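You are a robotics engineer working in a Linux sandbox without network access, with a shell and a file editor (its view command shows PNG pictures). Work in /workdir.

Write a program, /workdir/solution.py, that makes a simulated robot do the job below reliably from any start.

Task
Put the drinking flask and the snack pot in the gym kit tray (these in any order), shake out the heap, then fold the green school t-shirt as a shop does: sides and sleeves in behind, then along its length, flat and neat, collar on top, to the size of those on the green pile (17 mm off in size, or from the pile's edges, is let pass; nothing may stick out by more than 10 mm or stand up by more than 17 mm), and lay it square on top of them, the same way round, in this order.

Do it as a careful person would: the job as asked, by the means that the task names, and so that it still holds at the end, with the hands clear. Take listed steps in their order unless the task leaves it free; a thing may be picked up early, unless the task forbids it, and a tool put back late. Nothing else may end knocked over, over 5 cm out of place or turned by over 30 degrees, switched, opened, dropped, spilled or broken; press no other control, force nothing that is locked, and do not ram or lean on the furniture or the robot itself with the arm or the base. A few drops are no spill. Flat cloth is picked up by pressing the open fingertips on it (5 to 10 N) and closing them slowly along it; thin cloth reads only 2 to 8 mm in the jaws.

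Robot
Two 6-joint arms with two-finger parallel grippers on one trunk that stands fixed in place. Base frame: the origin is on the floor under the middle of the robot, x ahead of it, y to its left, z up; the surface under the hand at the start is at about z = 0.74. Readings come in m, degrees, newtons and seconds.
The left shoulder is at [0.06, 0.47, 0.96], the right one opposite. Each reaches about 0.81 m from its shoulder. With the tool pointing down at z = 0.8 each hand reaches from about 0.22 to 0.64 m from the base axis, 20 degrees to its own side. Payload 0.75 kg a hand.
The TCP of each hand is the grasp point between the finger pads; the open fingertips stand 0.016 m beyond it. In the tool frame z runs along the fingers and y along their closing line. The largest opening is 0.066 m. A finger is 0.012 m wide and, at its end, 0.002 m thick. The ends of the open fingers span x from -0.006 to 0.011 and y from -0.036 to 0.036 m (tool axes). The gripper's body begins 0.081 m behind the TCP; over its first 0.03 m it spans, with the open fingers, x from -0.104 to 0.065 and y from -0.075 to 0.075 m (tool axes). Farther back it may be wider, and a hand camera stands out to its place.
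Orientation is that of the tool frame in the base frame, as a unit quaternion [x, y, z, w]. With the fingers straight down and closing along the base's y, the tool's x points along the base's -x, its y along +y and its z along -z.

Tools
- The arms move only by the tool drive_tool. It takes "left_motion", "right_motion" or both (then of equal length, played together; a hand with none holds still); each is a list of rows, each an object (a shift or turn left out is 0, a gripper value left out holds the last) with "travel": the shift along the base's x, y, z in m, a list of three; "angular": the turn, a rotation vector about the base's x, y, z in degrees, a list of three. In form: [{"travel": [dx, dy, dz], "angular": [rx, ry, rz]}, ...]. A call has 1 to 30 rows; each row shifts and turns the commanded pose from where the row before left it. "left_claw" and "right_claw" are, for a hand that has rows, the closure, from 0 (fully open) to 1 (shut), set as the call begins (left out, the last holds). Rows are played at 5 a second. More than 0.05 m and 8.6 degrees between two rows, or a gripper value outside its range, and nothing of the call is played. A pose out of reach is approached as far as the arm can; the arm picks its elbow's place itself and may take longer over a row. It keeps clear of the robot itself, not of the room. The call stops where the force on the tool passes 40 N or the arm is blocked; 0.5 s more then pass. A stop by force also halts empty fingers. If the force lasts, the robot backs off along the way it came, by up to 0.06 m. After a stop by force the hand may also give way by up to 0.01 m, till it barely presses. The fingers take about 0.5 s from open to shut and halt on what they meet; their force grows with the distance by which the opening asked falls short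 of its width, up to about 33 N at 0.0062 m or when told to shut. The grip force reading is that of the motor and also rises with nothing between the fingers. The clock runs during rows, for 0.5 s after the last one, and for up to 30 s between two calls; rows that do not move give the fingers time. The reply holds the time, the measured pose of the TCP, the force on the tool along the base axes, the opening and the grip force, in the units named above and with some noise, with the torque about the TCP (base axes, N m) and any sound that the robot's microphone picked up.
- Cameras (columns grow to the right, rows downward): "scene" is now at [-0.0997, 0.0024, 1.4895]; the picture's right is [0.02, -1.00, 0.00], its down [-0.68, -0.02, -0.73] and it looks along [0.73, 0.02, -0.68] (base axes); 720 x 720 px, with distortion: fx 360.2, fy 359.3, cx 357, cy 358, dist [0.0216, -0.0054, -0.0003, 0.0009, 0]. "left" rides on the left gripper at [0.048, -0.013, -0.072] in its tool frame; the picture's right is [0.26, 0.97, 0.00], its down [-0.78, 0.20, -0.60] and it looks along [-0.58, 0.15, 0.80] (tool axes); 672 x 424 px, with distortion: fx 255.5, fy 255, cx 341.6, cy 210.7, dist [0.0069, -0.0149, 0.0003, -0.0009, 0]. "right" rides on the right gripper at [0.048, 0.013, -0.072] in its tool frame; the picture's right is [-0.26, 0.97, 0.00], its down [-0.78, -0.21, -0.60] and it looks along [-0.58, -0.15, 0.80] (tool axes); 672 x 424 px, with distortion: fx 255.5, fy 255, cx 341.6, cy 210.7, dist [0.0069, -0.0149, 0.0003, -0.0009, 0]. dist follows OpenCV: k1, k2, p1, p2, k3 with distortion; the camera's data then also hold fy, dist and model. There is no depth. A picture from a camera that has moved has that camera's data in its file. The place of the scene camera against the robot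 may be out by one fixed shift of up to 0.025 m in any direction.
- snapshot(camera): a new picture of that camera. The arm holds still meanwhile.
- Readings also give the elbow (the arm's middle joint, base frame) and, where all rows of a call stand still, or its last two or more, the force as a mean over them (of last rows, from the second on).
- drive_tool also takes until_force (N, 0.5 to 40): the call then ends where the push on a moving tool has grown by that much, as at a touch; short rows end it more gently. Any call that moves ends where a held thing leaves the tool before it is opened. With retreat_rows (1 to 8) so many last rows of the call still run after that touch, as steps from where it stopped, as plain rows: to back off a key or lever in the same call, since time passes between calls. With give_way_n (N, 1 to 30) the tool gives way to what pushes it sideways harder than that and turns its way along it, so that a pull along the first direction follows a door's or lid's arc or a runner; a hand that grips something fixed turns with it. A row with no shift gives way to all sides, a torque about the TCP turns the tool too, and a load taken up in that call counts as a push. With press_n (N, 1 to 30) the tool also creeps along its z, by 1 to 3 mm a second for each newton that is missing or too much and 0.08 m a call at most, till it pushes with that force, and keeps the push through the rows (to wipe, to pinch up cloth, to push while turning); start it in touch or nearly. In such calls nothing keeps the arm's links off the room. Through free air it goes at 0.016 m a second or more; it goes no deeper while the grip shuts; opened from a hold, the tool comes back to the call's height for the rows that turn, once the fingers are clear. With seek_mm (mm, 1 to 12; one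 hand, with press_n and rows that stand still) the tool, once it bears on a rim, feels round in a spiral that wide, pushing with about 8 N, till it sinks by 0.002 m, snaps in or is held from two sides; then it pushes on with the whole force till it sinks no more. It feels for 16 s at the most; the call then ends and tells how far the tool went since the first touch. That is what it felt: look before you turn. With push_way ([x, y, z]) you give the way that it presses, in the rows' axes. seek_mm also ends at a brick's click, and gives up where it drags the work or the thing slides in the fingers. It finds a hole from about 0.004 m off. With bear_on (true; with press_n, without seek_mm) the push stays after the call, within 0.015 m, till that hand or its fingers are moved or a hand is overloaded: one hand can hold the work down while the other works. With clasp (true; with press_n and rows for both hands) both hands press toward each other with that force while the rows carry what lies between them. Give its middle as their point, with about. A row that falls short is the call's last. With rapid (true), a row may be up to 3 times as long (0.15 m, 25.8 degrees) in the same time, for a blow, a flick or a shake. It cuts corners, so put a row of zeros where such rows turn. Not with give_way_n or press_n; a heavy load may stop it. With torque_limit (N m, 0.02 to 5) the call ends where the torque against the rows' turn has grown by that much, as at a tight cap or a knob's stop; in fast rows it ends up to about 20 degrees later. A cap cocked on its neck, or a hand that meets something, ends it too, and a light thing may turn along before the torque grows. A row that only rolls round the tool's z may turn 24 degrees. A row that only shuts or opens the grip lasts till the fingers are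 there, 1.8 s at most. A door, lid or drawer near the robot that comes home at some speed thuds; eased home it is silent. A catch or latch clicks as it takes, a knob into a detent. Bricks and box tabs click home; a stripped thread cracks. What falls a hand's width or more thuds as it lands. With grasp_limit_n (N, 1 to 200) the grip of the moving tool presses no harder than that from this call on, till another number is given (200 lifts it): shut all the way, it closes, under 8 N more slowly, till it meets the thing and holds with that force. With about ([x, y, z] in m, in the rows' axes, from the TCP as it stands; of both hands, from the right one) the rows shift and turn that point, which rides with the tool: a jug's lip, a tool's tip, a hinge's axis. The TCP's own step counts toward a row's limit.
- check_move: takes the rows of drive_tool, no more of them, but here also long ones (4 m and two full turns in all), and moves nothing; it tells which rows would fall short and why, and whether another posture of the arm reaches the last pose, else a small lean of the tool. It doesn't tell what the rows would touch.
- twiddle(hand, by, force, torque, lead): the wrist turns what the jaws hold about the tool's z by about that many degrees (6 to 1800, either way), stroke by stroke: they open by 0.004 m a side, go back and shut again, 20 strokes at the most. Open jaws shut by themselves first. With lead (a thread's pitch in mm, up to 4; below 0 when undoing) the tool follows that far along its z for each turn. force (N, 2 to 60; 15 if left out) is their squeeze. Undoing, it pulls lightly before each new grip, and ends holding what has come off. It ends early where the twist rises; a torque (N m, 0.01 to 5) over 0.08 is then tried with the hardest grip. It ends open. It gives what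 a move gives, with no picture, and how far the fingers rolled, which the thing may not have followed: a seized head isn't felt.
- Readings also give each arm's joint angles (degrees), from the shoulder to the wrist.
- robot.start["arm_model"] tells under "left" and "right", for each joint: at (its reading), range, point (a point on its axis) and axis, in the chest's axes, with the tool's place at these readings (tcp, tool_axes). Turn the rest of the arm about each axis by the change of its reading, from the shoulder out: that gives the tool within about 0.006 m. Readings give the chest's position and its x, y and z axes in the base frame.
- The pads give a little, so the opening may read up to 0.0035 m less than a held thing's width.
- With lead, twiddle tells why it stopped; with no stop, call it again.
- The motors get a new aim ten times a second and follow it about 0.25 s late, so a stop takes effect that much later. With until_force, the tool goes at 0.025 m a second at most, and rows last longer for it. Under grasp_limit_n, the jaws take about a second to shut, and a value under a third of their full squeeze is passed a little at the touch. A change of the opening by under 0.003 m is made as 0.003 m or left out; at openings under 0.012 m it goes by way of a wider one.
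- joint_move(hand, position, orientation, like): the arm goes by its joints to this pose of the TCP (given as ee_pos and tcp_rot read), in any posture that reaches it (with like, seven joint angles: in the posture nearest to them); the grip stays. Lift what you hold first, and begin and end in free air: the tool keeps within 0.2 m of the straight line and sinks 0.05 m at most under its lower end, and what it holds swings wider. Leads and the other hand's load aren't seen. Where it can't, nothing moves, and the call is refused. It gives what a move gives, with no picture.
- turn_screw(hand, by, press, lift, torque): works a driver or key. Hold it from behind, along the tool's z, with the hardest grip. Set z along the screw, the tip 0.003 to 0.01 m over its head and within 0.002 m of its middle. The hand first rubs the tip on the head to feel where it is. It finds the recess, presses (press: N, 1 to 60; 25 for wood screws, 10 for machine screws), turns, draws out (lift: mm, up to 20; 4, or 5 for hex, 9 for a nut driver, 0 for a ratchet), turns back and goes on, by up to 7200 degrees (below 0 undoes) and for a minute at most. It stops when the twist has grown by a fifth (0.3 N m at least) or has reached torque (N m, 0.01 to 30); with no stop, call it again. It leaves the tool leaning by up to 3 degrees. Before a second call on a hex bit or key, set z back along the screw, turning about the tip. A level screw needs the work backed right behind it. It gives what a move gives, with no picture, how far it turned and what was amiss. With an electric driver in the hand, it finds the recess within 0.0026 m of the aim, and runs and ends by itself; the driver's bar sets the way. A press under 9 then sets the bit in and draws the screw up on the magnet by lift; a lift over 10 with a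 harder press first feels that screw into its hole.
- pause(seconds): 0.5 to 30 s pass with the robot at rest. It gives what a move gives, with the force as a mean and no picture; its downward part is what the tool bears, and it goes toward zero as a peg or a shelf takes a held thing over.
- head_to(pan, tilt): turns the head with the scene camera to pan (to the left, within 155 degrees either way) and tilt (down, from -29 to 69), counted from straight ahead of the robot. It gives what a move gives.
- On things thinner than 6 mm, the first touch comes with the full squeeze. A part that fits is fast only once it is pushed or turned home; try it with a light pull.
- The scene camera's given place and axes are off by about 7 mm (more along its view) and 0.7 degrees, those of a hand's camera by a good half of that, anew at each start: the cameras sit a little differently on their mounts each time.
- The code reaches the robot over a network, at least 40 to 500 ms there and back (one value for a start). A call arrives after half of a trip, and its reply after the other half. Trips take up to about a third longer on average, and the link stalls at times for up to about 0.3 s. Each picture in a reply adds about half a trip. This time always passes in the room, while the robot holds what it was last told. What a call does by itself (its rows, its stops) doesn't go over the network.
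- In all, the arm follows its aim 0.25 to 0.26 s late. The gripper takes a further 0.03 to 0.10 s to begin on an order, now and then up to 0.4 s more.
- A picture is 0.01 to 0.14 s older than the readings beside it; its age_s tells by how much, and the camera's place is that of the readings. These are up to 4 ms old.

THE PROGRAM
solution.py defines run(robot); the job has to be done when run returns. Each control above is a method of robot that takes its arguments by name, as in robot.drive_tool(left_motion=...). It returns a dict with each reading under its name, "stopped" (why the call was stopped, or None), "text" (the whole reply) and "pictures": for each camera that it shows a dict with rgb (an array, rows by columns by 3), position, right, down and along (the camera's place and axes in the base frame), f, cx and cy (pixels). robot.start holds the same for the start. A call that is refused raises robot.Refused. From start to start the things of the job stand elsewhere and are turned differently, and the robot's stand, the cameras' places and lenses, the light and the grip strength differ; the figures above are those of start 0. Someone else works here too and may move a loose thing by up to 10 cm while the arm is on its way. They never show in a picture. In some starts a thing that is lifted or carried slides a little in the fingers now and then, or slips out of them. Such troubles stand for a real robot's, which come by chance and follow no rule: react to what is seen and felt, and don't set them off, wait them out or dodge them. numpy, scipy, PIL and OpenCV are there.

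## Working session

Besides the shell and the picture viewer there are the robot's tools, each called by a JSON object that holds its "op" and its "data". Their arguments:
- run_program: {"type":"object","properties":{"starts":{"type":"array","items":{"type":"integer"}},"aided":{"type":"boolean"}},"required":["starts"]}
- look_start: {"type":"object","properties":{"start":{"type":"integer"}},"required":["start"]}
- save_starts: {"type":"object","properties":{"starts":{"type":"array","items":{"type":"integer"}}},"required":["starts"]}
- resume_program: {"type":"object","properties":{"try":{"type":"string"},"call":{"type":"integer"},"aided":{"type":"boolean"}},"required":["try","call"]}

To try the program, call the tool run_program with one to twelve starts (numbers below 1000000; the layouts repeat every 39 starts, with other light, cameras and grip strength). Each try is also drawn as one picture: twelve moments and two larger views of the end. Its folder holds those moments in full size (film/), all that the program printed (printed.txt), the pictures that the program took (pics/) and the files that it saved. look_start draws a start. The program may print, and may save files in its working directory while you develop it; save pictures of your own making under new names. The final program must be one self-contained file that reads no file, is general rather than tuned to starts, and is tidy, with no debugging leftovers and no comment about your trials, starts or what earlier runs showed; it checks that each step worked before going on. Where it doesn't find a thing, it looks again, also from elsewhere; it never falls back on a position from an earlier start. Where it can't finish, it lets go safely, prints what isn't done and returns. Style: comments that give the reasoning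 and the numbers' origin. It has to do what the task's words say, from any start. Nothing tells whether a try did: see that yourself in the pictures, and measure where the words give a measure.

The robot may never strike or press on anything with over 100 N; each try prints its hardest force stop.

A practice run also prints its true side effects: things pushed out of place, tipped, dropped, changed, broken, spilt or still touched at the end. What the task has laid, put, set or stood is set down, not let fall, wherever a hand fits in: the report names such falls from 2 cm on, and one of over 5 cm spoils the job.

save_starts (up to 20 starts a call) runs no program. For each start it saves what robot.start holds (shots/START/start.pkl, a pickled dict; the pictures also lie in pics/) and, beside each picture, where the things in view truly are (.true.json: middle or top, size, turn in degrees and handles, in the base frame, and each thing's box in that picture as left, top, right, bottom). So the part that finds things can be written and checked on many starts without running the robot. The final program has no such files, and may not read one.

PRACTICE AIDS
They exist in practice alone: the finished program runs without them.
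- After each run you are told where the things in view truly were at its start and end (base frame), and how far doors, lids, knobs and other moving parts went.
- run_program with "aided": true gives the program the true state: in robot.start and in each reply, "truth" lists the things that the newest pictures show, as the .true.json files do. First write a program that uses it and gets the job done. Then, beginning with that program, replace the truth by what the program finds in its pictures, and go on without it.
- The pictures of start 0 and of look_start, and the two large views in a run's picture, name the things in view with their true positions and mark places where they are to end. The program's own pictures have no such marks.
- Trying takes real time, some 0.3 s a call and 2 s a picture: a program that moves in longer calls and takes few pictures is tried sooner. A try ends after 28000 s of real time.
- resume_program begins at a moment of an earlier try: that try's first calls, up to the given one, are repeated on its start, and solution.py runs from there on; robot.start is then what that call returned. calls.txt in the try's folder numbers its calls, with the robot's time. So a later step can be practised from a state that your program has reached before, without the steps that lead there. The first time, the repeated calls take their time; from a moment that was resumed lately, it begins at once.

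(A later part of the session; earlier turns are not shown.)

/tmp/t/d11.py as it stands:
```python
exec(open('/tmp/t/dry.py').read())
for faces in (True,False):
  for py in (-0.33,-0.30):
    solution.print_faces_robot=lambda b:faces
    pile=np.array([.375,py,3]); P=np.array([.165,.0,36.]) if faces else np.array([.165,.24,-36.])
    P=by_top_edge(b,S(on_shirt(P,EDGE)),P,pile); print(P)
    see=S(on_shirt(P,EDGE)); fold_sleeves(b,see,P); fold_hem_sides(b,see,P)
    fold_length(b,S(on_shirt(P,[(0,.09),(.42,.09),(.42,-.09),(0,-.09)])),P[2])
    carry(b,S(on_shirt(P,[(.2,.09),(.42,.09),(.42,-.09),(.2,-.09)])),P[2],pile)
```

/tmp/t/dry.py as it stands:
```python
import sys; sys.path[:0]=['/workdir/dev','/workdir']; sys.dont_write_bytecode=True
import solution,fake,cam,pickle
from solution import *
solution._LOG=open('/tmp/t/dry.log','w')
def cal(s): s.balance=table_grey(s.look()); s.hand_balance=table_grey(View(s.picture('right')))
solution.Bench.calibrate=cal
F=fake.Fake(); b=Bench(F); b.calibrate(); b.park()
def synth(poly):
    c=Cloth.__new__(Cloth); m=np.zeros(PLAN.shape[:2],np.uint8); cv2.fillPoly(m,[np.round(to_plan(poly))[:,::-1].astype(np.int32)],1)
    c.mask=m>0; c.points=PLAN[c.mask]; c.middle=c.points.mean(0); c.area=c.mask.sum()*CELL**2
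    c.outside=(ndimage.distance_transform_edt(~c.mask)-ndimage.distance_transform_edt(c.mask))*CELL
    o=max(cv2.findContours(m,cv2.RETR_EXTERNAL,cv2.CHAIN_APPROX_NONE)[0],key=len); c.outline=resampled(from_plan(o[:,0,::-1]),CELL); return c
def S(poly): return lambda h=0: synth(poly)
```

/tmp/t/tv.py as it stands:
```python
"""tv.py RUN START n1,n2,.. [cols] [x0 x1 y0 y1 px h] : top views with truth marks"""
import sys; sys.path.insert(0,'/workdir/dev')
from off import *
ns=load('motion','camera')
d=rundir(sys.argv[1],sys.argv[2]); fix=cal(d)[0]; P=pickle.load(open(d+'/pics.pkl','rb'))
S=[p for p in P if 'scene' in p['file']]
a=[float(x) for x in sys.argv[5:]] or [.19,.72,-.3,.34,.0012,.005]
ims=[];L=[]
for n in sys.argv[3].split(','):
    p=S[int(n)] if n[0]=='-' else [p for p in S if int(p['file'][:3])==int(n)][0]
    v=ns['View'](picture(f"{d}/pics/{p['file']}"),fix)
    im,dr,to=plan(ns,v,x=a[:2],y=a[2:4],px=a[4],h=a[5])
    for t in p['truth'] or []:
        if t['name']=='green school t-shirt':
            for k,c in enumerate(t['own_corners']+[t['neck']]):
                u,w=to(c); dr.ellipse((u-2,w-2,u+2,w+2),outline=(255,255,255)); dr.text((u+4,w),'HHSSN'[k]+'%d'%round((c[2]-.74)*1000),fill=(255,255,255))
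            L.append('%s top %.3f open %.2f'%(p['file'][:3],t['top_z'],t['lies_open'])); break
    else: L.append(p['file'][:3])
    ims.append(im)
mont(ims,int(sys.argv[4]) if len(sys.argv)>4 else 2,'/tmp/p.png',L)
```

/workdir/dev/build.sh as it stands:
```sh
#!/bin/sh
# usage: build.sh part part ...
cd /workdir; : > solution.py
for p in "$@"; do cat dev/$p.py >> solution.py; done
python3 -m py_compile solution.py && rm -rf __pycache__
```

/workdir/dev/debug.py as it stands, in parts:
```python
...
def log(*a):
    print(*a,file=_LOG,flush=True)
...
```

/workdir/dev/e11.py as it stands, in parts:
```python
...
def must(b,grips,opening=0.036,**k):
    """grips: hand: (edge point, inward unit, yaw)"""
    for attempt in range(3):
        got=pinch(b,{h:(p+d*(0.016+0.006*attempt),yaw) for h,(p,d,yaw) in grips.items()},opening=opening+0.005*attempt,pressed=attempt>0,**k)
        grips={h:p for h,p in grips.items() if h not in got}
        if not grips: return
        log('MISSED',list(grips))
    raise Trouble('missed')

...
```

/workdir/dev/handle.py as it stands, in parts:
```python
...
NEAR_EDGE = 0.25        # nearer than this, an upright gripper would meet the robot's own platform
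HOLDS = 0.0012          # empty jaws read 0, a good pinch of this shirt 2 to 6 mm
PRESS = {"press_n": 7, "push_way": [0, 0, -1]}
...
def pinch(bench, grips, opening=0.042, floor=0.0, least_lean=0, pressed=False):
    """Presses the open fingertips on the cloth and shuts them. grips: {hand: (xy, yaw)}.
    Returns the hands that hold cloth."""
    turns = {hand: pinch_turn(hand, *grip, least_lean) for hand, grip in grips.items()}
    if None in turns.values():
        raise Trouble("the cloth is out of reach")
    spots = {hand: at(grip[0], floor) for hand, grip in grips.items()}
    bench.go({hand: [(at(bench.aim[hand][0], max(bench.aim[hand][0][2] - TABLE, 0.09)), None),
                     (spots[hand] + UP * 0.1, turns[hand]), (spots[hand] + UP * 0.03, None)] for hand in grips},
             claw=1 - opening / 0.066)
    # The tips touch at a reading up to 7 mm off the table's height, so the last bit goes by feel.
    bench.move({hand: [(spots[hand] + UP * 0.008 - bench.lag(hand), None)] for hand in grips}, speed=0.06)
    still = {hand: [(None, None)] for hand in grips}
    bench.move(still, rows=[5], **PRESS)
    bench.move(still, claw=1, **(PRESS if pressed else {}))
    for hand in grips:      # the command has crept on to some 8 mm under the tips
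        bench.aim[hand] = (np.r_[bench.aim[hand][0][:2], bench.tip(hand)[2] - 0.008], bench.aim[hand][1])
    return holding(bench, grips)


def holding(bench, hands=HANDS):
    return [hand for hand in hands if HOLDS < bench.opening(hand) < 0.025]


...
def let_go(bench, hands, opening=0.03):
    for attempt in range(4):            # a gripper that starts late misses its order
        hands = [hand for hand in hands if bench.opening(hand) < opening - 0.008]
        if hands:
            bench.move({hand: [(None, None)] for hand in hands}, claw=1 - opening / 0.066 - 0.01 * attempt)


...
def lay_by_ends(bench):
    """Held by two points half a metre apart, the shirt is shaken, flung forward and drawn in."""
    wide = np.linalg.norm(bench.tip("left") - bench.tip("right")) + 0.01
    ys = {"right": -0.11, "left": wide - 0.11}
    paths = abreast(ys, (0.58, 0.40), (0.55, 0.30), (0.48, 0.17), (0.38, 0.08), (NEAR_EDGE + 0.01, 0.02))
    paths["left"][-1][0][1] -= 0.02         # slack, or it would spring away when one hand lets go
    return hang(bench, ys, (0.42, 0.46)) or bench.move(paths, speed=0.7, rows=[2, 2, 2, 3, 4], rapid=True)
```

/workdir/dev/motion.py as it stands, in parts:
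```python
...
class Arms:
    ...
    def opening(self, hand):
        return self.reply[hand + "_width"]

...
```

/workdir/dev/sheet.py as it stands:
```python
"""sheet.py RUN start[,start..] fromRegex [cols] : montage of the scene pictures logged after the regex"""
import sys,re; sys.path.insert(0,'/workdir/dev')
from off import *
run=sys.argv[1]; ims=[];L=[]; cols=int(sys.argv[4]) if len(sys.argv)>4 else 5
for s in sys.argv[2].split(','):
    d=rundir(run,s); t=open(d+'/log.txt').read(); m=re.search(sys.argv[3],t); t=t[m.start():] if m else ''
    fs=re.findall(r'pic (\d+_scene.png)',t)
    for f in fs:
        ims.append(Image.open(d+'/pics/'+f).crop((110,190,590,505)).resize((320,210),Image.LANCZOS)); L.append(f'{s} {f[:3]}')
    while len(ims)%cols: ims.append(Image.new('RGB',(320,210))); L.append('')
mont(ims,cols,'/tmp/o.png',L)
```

View /tmp/p.png

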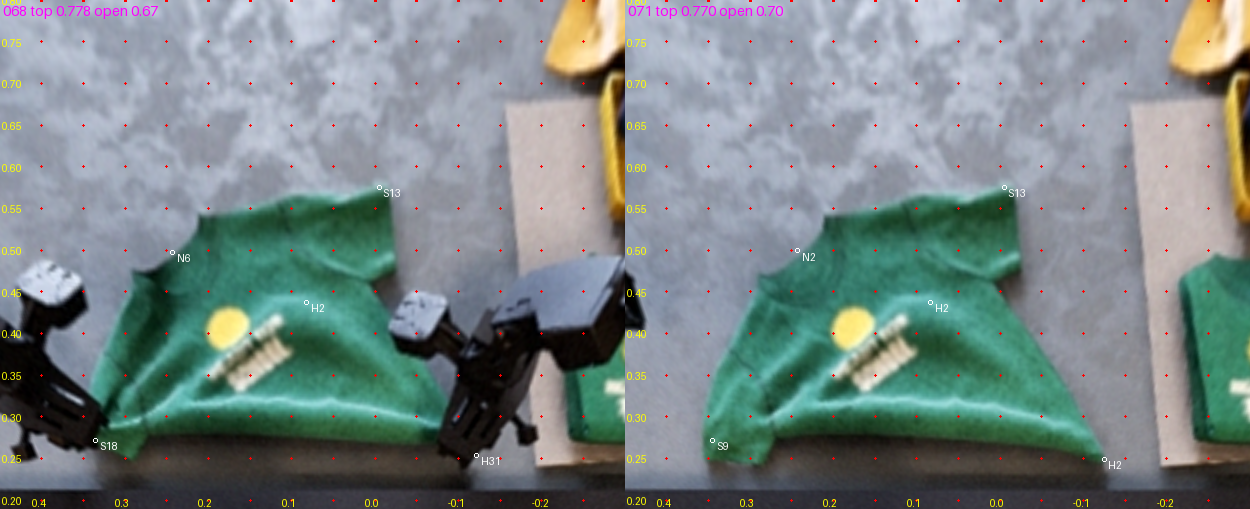

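View /workdir/runs/016_start43/film.png

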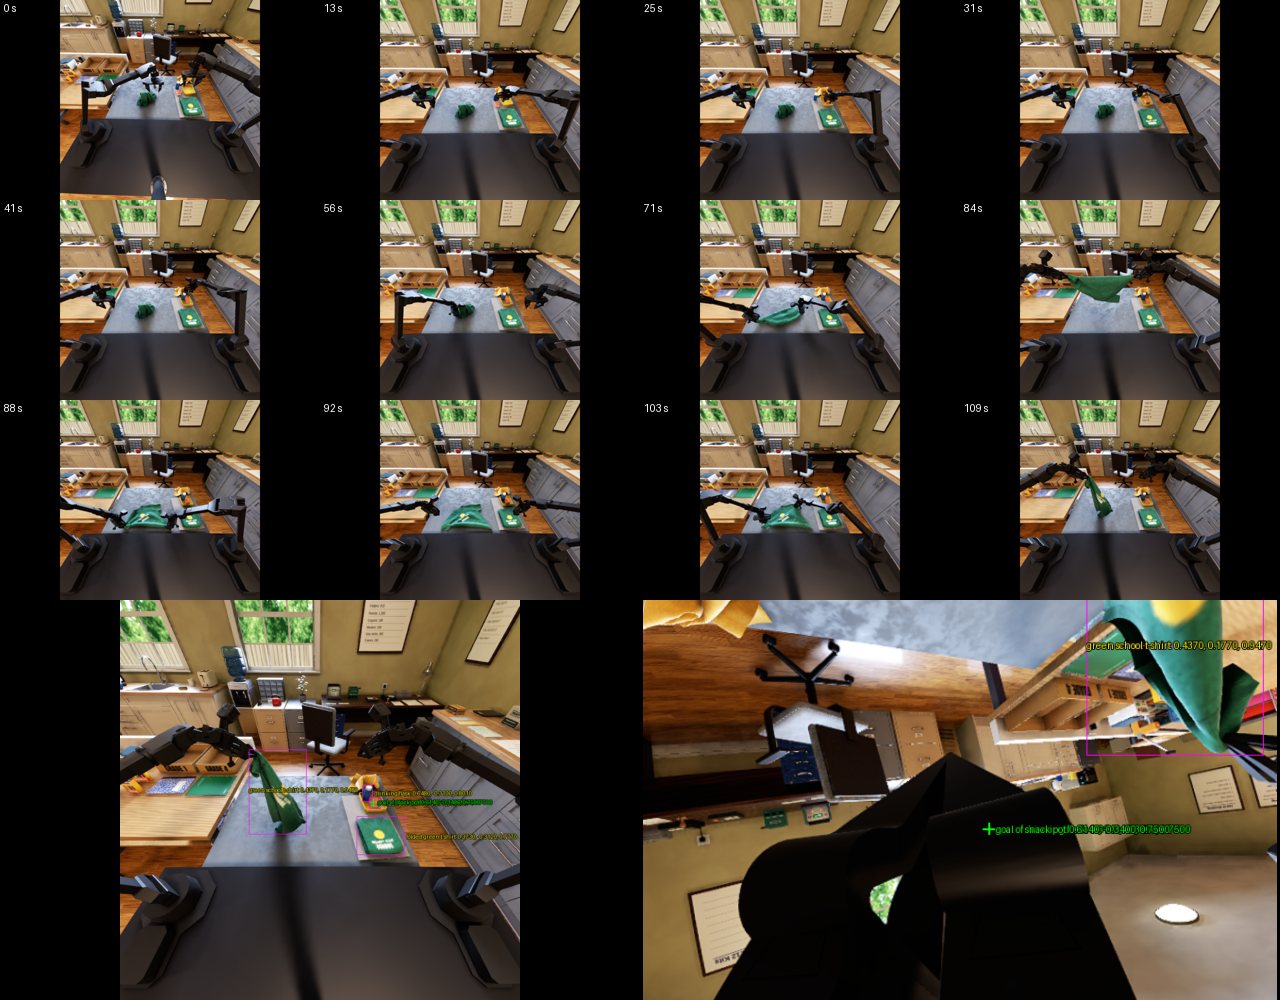

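```bash
cd /workdir/dev; python3 - <<'EOF'
s=open('handle.py').read()
s=s.replace('''HOLDS = 0.0012          # empty jaws read 0, a good pinch of this shirt 2 to 6 mm''','''HOLDS, FIRM = 0.0008, 0.002     # empty jaws read 0, a pinch of front and back together 2.4 mm or more''')
s=s.replace('''    return holding(bench, grips)
''','''    return [hand for hand in holding(bench, grips) if bench.opening(hand) > FIRM]
''')
s=s.replace('''    ys = {"right": -0.11, "left": wide - 0.11}''','''    ys = {"right": -0.15, "left": wide - 0.15}''')
s=s.replace('''    paths["left"][-1][0][1] -= 0.02         # slack, or it would spring away when one hand lets go''','''    paths["left"][-1][0][:2] += (0.035, -0.02)      # slack, or it would spring away when one hand lets go''')
open('handle.py','w').write(s)
s=open('e11.py').read()
s=s.replace("        log('MISSED',list(grips))\n","        log('MISSED',list(grips)); let_go(b,list(grips),0.04)\n")
open('e11.py','w').write(s)
EOF
./build.sh motion camera things bench stow cloth handle debug e11; cd /tmp/t; python3 d11.py
```

```text
[6.3e-01 1.5e-02 1.8e+02]
[6.3e-01 4.5e-02 1.8e+02]
[0.26 0.01 0.  ]
[0.26 0.01 0.  ]
```

{"op": "resume_program", "data": {"try": "015_start43", "call": 53, "aided": true}}

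```text
start 43: the program ran to its end; ended at 209 s after 74 calls; force stops 0; side effects: none; picture: runs/017_start43/film.png
truly, at the start (base frame, m): drinking flask middle [0.646, -0.21, 0.797], turned -85.0 degrees; gym tray top [0.614, -0.34, 0.75], turned -85.0 degrees; snack pot middle [0.558, -0.217, 0.762], turned -85.0 degrees; green school t-shirt middle [0.463, 0.159, 0.772], its own corners (two of the hem, then the upper outer ends) [[0.384, 0.155, 0.741], [0.456, 0.163, 0.741], [0.512, 0.061, 0.741], [0.408, 0.236, 0.741]], the middle of its top edge [0.547, 0.137, 0.745], 20% lying open; folded green t-shirt middle [0.373, -0.312, 0.777], turned -84.0 degrees; folded green t-shirt middle [0.385, -0.304, 0.756], turned -87.0 degrees; pile board middle [0.473, -0.299, 0.743], turned -85.0 degrees; gym kit tray middle [0.614, -0.34, 0.761], turned -85.0 degrees
truly, at the end (base frame, m): drinking flask middle [0.648, -0.31, 0.801], turned -85.0 degrees; gym tray top [0.614, -0.34, 0.75], turned -85.0 degrees; snack pot middle [0.598, -0.351, 0.766], turned -85.0 degrees; green school t-shirt middle [0.416, -0.294, 0.8], its own corners (two of the hem, then the upper outer ends) [[0.404, -0.272, 0.8], [0.357, -0.348, 0.791], [0.499, -0.287, 0.747], [0.468, -0.203, 0.757]], the middle of its top edge [0.485, -0.241, 0.767], 29% lying open; folded green t-shirt middle [0.373, -0.312, 0.777], turned -84.0 degrees; folded green t-shirt middle [0.385, -0.304, 0.756], turned -87.0 degrees; pile board middle [0.473, -0.299, 0.743], turned -85.0 degrees
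```

```bash
cd /workdir; cut -c1-200 runs/017_start43/log.txt | sed 's/  */ /g; s/0\././g'; python3 dev/sheet.py 017 43 "span" 5
```

```text
resume at 87.6 ['arm_model', 'chest axes', 'chest position', 'clock']
 pic 069_scene.png [[.437, .082, .742], [.254, -.122, .771], [.575, -.005, .753], [.272, .335, .758]] [.497, .243, .746] open .67 top .778
found .0037 [ 1.7200e-01 -1.4000e-02 3.8288e+01]
[ 18| 89.5] let_go L [.259 .336 .766] e=[-1 -1 6] l=3 F=[-1 0 1] w=36.5 R [ .261 -.111 .765] e=[ 1 -1 5] l=3 F=[1 0 3] w=36.2
[ 22| 91.5] clear L [.323 .361 .887] e=[-7 1 -3] l=16 F=[ 1 0 -5] w=36.5 R [ .329 -.32 .889] e=[-1 0 -1] l=17 F=[ 7 4 -1] w=36.2
 pic 072_scene.png [[.437, .083, .742], [.249, -.126, .742], [.575, -.005, .753], [.272, .345, .749]] [.499, .243, .742] open .7 top .77
T left [.328 .357] [.326 .349]
T right [.57 .051] [.563 .053]
[ 28| 95.0] pinch L [.318 .334 .776] e=[0 0 6] l=1 F=[ 1 -1 3] w=36.5 R [.544 .045 .764] e=[-3 -5 -6] l=39 F=[-12 -11 4] w=36.2
[ 34| 96.2] pinch L [.319 .334 .748] e=[-1 -1 5] l=1 F=[1 0 4] w=36.5 R [.549 .05 .749] e=[-3 -5 -5] l=39 F=[-12 -12 5] w=36.2
[ 45| 98.3] pinch L [.319 .333 .741] e=[ 0 -1 -1] l=1 F=[-2 0 18] w=35.3 R [.552 .053 .748] e=[ 1 -1 -6] l=41 F=[-11 -10 10] w=36.2
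[ 83|103.9] pinch L [.321 .331 .741] e=[ 1 -4 -1] l=2 F=[-3 -1 13] w=4.1 R [.553 .053 .747] e=[ 2 -1 -6] l=41 F=[-6 -6 9] w=.0
MISSED ['right']
[ 98|105.7] let_go R [.552 .056 .748] e=[1 2 8] l=42 F=[9 9 5] w=39.8
[ 109|107.4] pinch R [.54 .045 .77 ] e=[-2 -4 0] l=38 F=[-2 -2 4] w=4.1
[ 116|108.4] pinch R [.542 .047 .748] e=[-2 -5 0] l=38 F=[-10 -10 7] w=4.1
[ 127|11.0] pinch R [.545 .051 .747] e=[ 1 -1 -1] l=39 F=[-10 -10 10] w=39.8
[ 167|115.6] pinch R [.547 .052 .747] e=[ 2 0 -1] l=39 F=[-5 -6 10] w=2.2
span .3736955767342863
[ 187|118.7] hang L [.446 .222 1.174] e=[-4 -3 -6] l=50 F=[-6 2 -5] w=3.6 R [ .45 -.142 1.164] e=[ 0 7 -16] l=49 F=[ 3 3 -5] w=2.2
[ 203|12.9] shake L [.446 .22 1.175] e=[-4 -4 -5] l=50 F=[-5 1 -6] w=3.6 R [ .448 -.145 1.171] e=[-2 5 -9] l=50 F=[-4 -3 -6] w=2.2
 pic 088_scene.png [[.414, .159, .846], [.405, -.126, .852], [.46, -.174, 1.132], [.431, .246, 1.139]] [.522, .055, 1.141] open .23 top 1.198
sun cells 396
[ 221|122.9] by_top_edge L [.657 .217 1.151] e=[-3 -7 -9] l=63 F=[-12 4 -3] w=3.6 R [ .656 -.143 1.149] e=[ -4 7 -11] l=67 F=[-11 -4 -4] w=2.2
[ 241|125.9] by_top_edge L [.29 .223 .757] e=[ 0 -1 5] l=2 F=[ 1 -2 3] w=3.6 R [ .29 -.149 .755] e=[0 0 3] l=2 F=[1 2 4] w=2.2
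 pic 091_scene.png [[.582, .154, .742], [.569, -.117, .742], [.317, -.183, .75], [.281, .248, .743]] [.37, .044, .769] open .73 top .79
FLAT [5.80000e-01 1.90000e-02 1.78453e+02] bad .53 .099
SLEEVE right .085
[ 261|128.8] fold_sleeves R [.292 .004 .75 ] e=[-2 -4 -2] l=1 F=[ -4 -10 3] w=2.2
 pic 093_right.png
[ 277|13.8] let_go R [.292 .003 .75 ] e=[-2 -5 -2] l=1 F=[-3 -6 1] w=36.0
[ 295|133.4] clear R [ .327 -.32 .887] e=[-3 0 -3] l=17 F=[ 6 3 -1] w=36.2
 pic 097_scene.png [[.578, .151, .742], [.554, -.144, .742], [.304, -.048, .794], [.28, .251, .743]] [.368, .052, .761] open .66 top .794
SLEEVE left .106
[ 318|136.5] fold_sleeves L [.28 .029 .753] e=[-3 5 1] l=1 F=[-4 10 4] w=3.6
 pic 099_left.png
[ 335|138.7] let_go L [.28 .028 .753] e=[-3 5 1] l=1 F=[-1 3 0] w=35.5
[ 347|141.3] clear L [.33 .358 .89 ] e=[ 0 -2 0] l=17 F=[ 7 -3 -1] w=35.5
 pic 103_scene.png [[.549, .142, .752], [.554, -.144, .742], [.305, -.047, .795], [.268, .07, .752]] [.37, .053, .758] open .49 top .795
 pic 104_scene.png [[.549, .142, .752], [.554, -.144, .742], [.305, -.047, .795], [.268, .07, .752]] [.37, .053, .758] open .49 top .795
HEM left [.584 .173] [.58198957 .12590752]
HEM right [ .576 -.135] [ .54892231 -.13625149]
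[ 354|144.6] pinch L [.568 .116 .77 ] e=[-2 1 0] l=24 F=[ 2 -1 3] w=35.5 R [ .535 -.127 .771] e=[-3 -2 1] l=24 F=[1 0 4] w=36.2
[ 358|145.7] pinch L [.567 .117 .744] e=[-6 3 -3] l=23 F=[-10 7 6] w=35.5 R [ .536 -.126 .745] e=[-5 -4 -2] l=24 F=[-8 -5 7] w=36.2
[ 366|147.3] pinch L [.571 .114 .743] e=[-2 0 -4] l=24 F=[-8 5 10] w=35.8 R [ .539 -.124 .745] e=[-2 -1 -2] l=24 F=[-5 -4 9] w=36.2
[ 373|148.9] pinch L [.569 .111 .744] e=[-4 -3 -4] l=25 F=[-5 2 9] w=1.9 R [ .537 -.118 .745] e=[-3 4 -2] l=25 F=[-2 0 8] w=3.4
MISSED ['left']
[ 380|15.3] let_go L [.57 .111 .744] e=[-3 -2 8] l=24 F=[-4 3 1] w=39.8
[ 390|152.1] pinch L [.563 .113 .772] e=[-3 2 2] l=24 F=[2 1 4] w=39.8
[ 395|153.1] pinch L [.563 .113 .746] e=[-6 4 -1] l=23 F=[-10 6 5] w=39.8
[ 404|154.8] pinch L [.567 .109 .744] e=[-2 1 -3] l=24 F=[-6 4 10] w=4.1
[ 412|156.2] pinch L [.565 .106 .744] e=[-3 -3 -3] l=25 F=[-6 4 9] w=2.4
[ 424|158.2] fold_hem_sid L [.557 .124 .744] e=[-9 -3 -8] l=23 F=[12 -7 -3] w=2.4 R [ .535 -.039 .75 ] e=[-5 -3 -2] l=24 F=[-10 -10 4] w=3.4
 pic 116_scene.png [[.556, .145, .747], [.537, -.052, .749], [.315, -.049, .795], [.279, .072, .754]] [.38, .055, .758] open .43 top .795
[ 438|16.3] let_go L [.558 .125 .744] e=[-8 -2 -8] l=23 F=[ 4 -2 0] w=36.5 R [ .535 -.039 .75 ] e=[-5 -3 -2] l=24 F=[-5 -4 0] w=36.2
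[ 451|162.9] clear L [.329 .357 .894] e=[-1 -3 4] l=17 F=[ 6 -2 -3] w=36.5 R [ .33 -.318 .892] e=[0 2 2] l=17 F=[ 6 3 -2] w=36.2
 pic 119_scene.png [[.55, .156, .742], [.545, -.063, .751], [.317, -.051, .795], [.279, .072, .754]] [.379, .055, .758] open .44 top .795
STRIP [-.583 -.157] [-.274 .088] hem -.582 -.159 .049
[ 457|166.6] pinch L [.567 .129 .773] e=[-3 2 3] l=20 F=[1 0 3] w=44.4 R [ .562 -.051 .772] e=[-3 -2 2] l=20 F=[1 1 4] w=44.4
[ 463|167.8] pinch L [.566 .13 .744] e=[-6 4 0] l=19 F=[-10 6 4] w=44.4 R [ .564 -.049 .748] e=[-3 -3 2] l=20 F=[-12 -10 7] w=44.4
[ 474|169.4] pinch L [.57 .127 .742] e=[-3 1 -2] l=20 F=[-9 6 10] w=44.4 R [ .567 -.047 .747] e=[ 0 -1 1] l=21 F=[-4 -3 10] w=44.4
[ 486|17.9] pinch L [.569 .122 .743] e=[-3 -4 -2] l=21 F=[-10 6 9] w=2.4 R [ .564 -.041 .748] e=[-3 5 2] l=21 F=[-7 -4 9] w=4.3
[ 505|173.3] fold_length L [.437 .124 .766] e=[-4 -1 4] l=20 F=[-2 1 3] w=2.4 R [ .435 -.038 .765] e=[-3 0 3] l=20 F=[-2 -1 4] w=3.8
 pic 126_scene.png [[.439, .154, .768], [.43, -.052, .773], [.328, -.058, .795], [.287, .067, .754]] [.387, .053, .758] open .33 top .795
[ 517|174.5] let_go L [.436 .124 .765] e=[-4 -1 3] l=20 F=[ 0 -1 4] w=36.5 R [ .432 -.039 .762] e=[-5 -1 0] l=20 F=[-3 -3 3] w=36.0
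[ 525|176.9] clear L [.328 .358 .893] e=[-2 -2 3] l=17 F=[ 7 -2 -2] w=36.5 R [ .329 -.317 .891] e=[-1 3 1] l=17 F=[ 6 4 -3] w=36.0
 pic 129_scene.png [[.437, .158, .758], [.403, -.047, .756], [.328, -.058, .795], [.287, .067, .754]] [.388, .053, .758] open .34 top .795
PACKET [-.502 -.158] [-.278 .103] [.224 .261]
[ 532|18.4] carry R [.489 .009 .781] e=[-2 -2 1] l=19 F=[-2 -2 4] w=54.0
 pic 131_right.png
[ 535|181.6] carry R [.491 .011 .757] e=[-2 -2 0] l=19 F=[-5 -4 3] w=54.0
[ 547|183.3] carry R [.491 .012 .746] e=[ -2 -1 -10] l=20 F=[-7 -7 8] w=54.0
 pic 134_right.png
[ 599|189.2] carry R [.491 .014 .746] e=[ -2 1 -11] l=20 F=[-10 -10 8] w=7.0
 pic 137_right.png
 pic 138_scene.png [[.449, .158, .758], [.421, -.046, .755], [.343, -.066, .794], [.3, .063, .754]] [.401, .052, .758] open .33 top .794
[ 631|192.8] carry R [.41 .017 1.042] e=[ -1 3 -18] l=21 F=[ 3 3 -4] w=6.5
 pic 140_scene.png [[.363, .051, .912], [.366, -.015, .938], [.399, -.098, .762], [.407, .119, .754]] [.398, .041, .812] open .15 top 1.063
[ 650|195.2] carry R [ .494 -.296 1.053] e=[ 2 1 -5] l=3 F=[18 6 6] w=6.2
 pic 142_scene.png [[.452, -.261, .913], [.451, -.335, .956], [.499, -.291, .752], [.466, -.197, .757]] [.485, -.24, .764] open .15 top 1.077
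[ 675|198.2] carry R [ .384 -.306 .879] e=[-3 0 1] l=2 F=[ 9 4 -2] w=6.2
 pic 144_scene.png [[.438, -.281, .813], [.376, -.346, .789], [.499, -.287, .747], [.466, -.197, .757]] [.485, -.238, .762] open .21 top .903
[ 697|20.3] carry R [ .28 -.315 .808] e=[-3 -1 6] l=13 F=[ 6 5 -4] w=6.5
 pic 146_scene.png [[.404, -.273, .799], [.357, -.348, .791], [.499, -.287, .747], [.468, -.203, .757]] [.486, -.241, .768] open .28 top .842
[ 715|202.4] let_go R [ .28 -.316 .807] e=[-3 -1 5] l=14 F=[ 1 1 -1] w=5.2
 pic 148_right.png
[ 727|206.0] carry R [ .299 -.053 .994] e=[-1 -3 4] l=1 F=[ -6 -11 -3] w=5.2
[ 730|209.0] carry R [ .326 -.567 1.016] e=[-4 3 6] l=1 F=[-6 2 -4] w=5.2
 pic 151_scene.png [[.404, -.272, .8], [.357, -.348, .791], [.499, -.287, .747], [.468, -.203, .757]] [.485, -.241, .767] open .29 top .841
```

View /tmp/o.png

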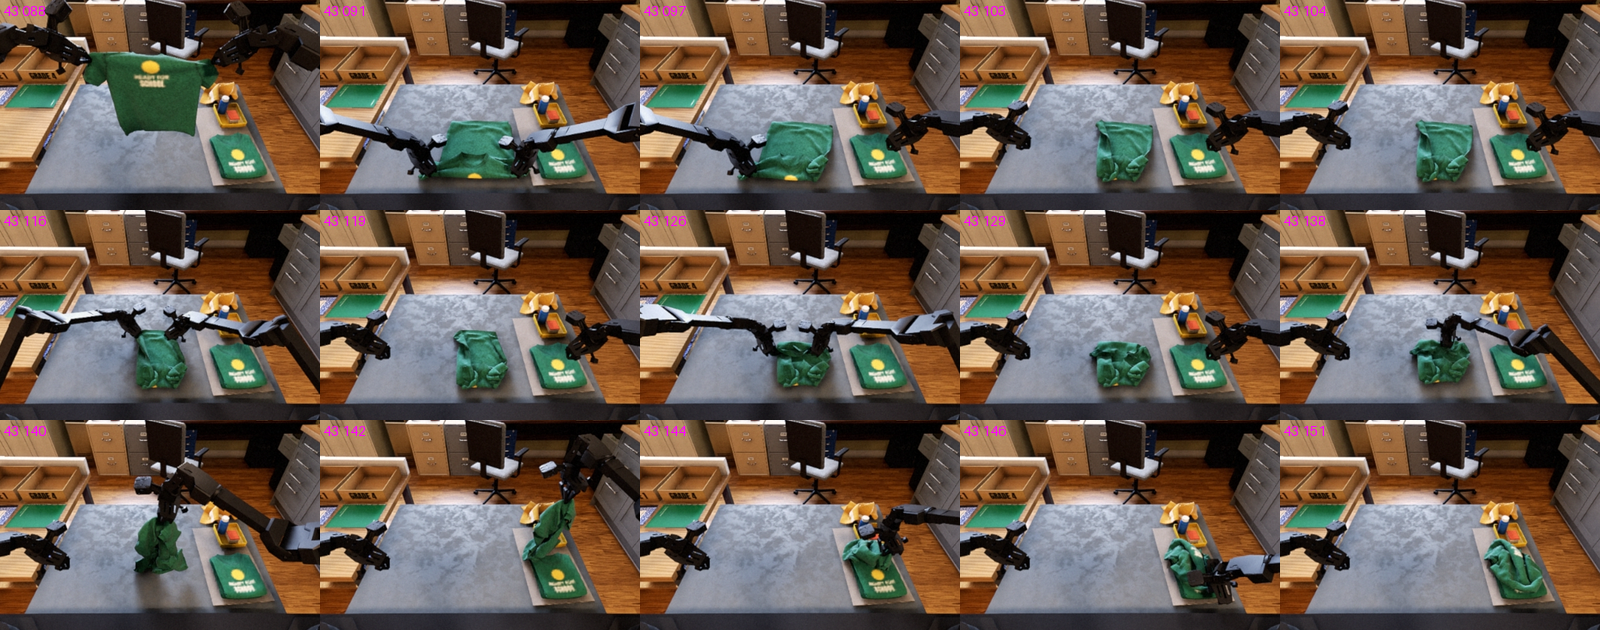

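```bash
cd /workdir; python3 /tmp/t/tv.py 017 43 91,97,103,119,129,151 3 0.22 0.66 -0.42 0.30 0.0012 0.005
```

```text
(no output)
```

View /tmp/p.png

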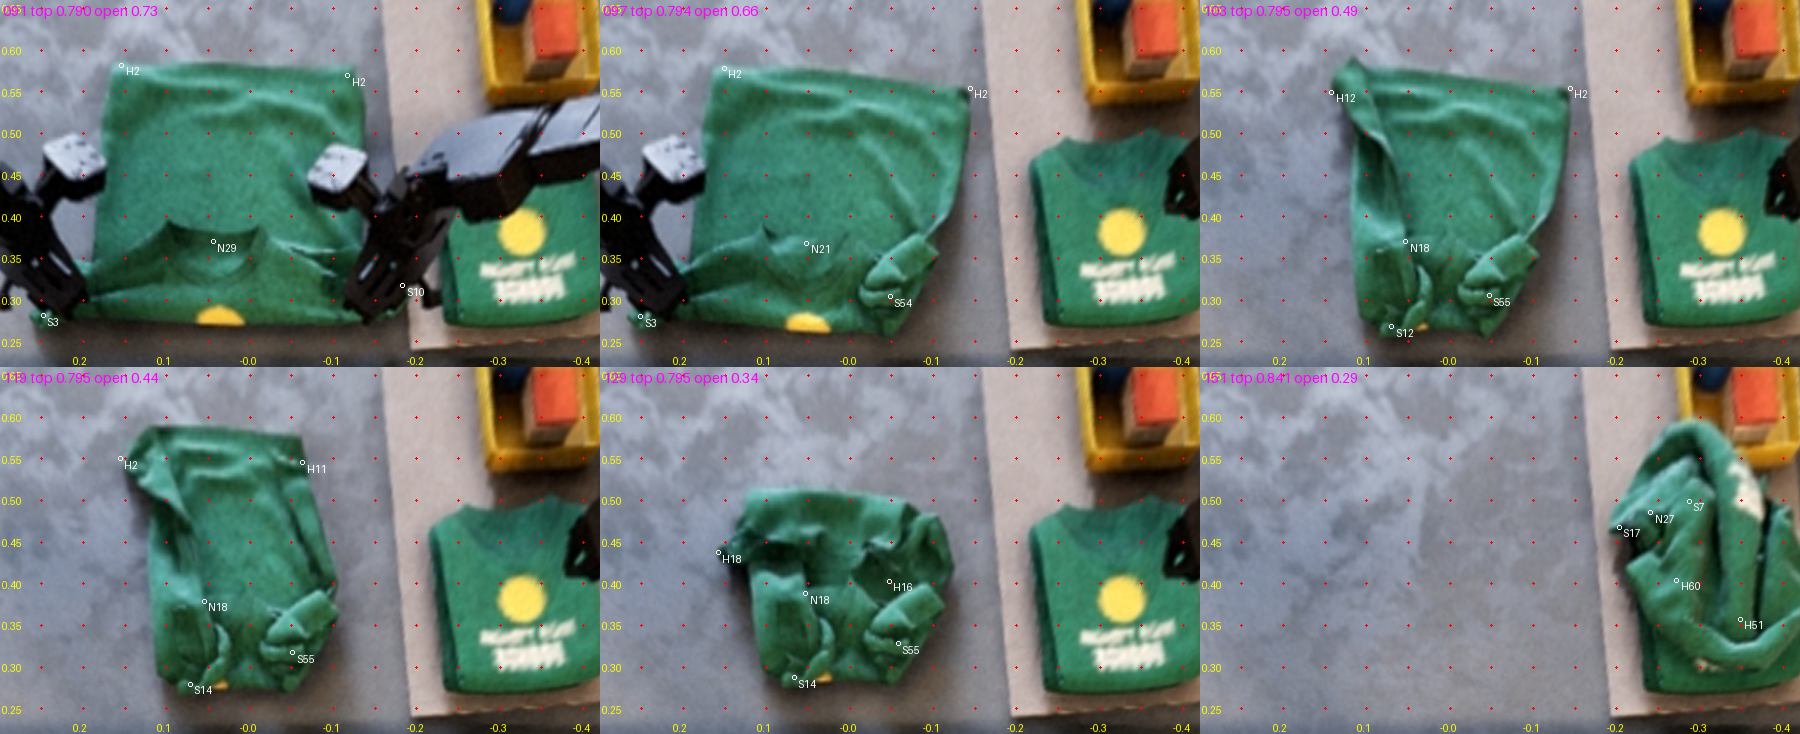

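```bash
cd /workdir/runs/017_start43/pics; python3 -c "
from PIL import Image
fs=['093_right.png','099_left.png','131_right.png','137_right.png']
im=Image.new('RGB',(1344,848))
for i,f in enumerate(fs): im.paste(Image.open(f),((i%2)*672,(i//2)*424))
im.save('/tmp/q.png')"
```

```text
(no output)
```

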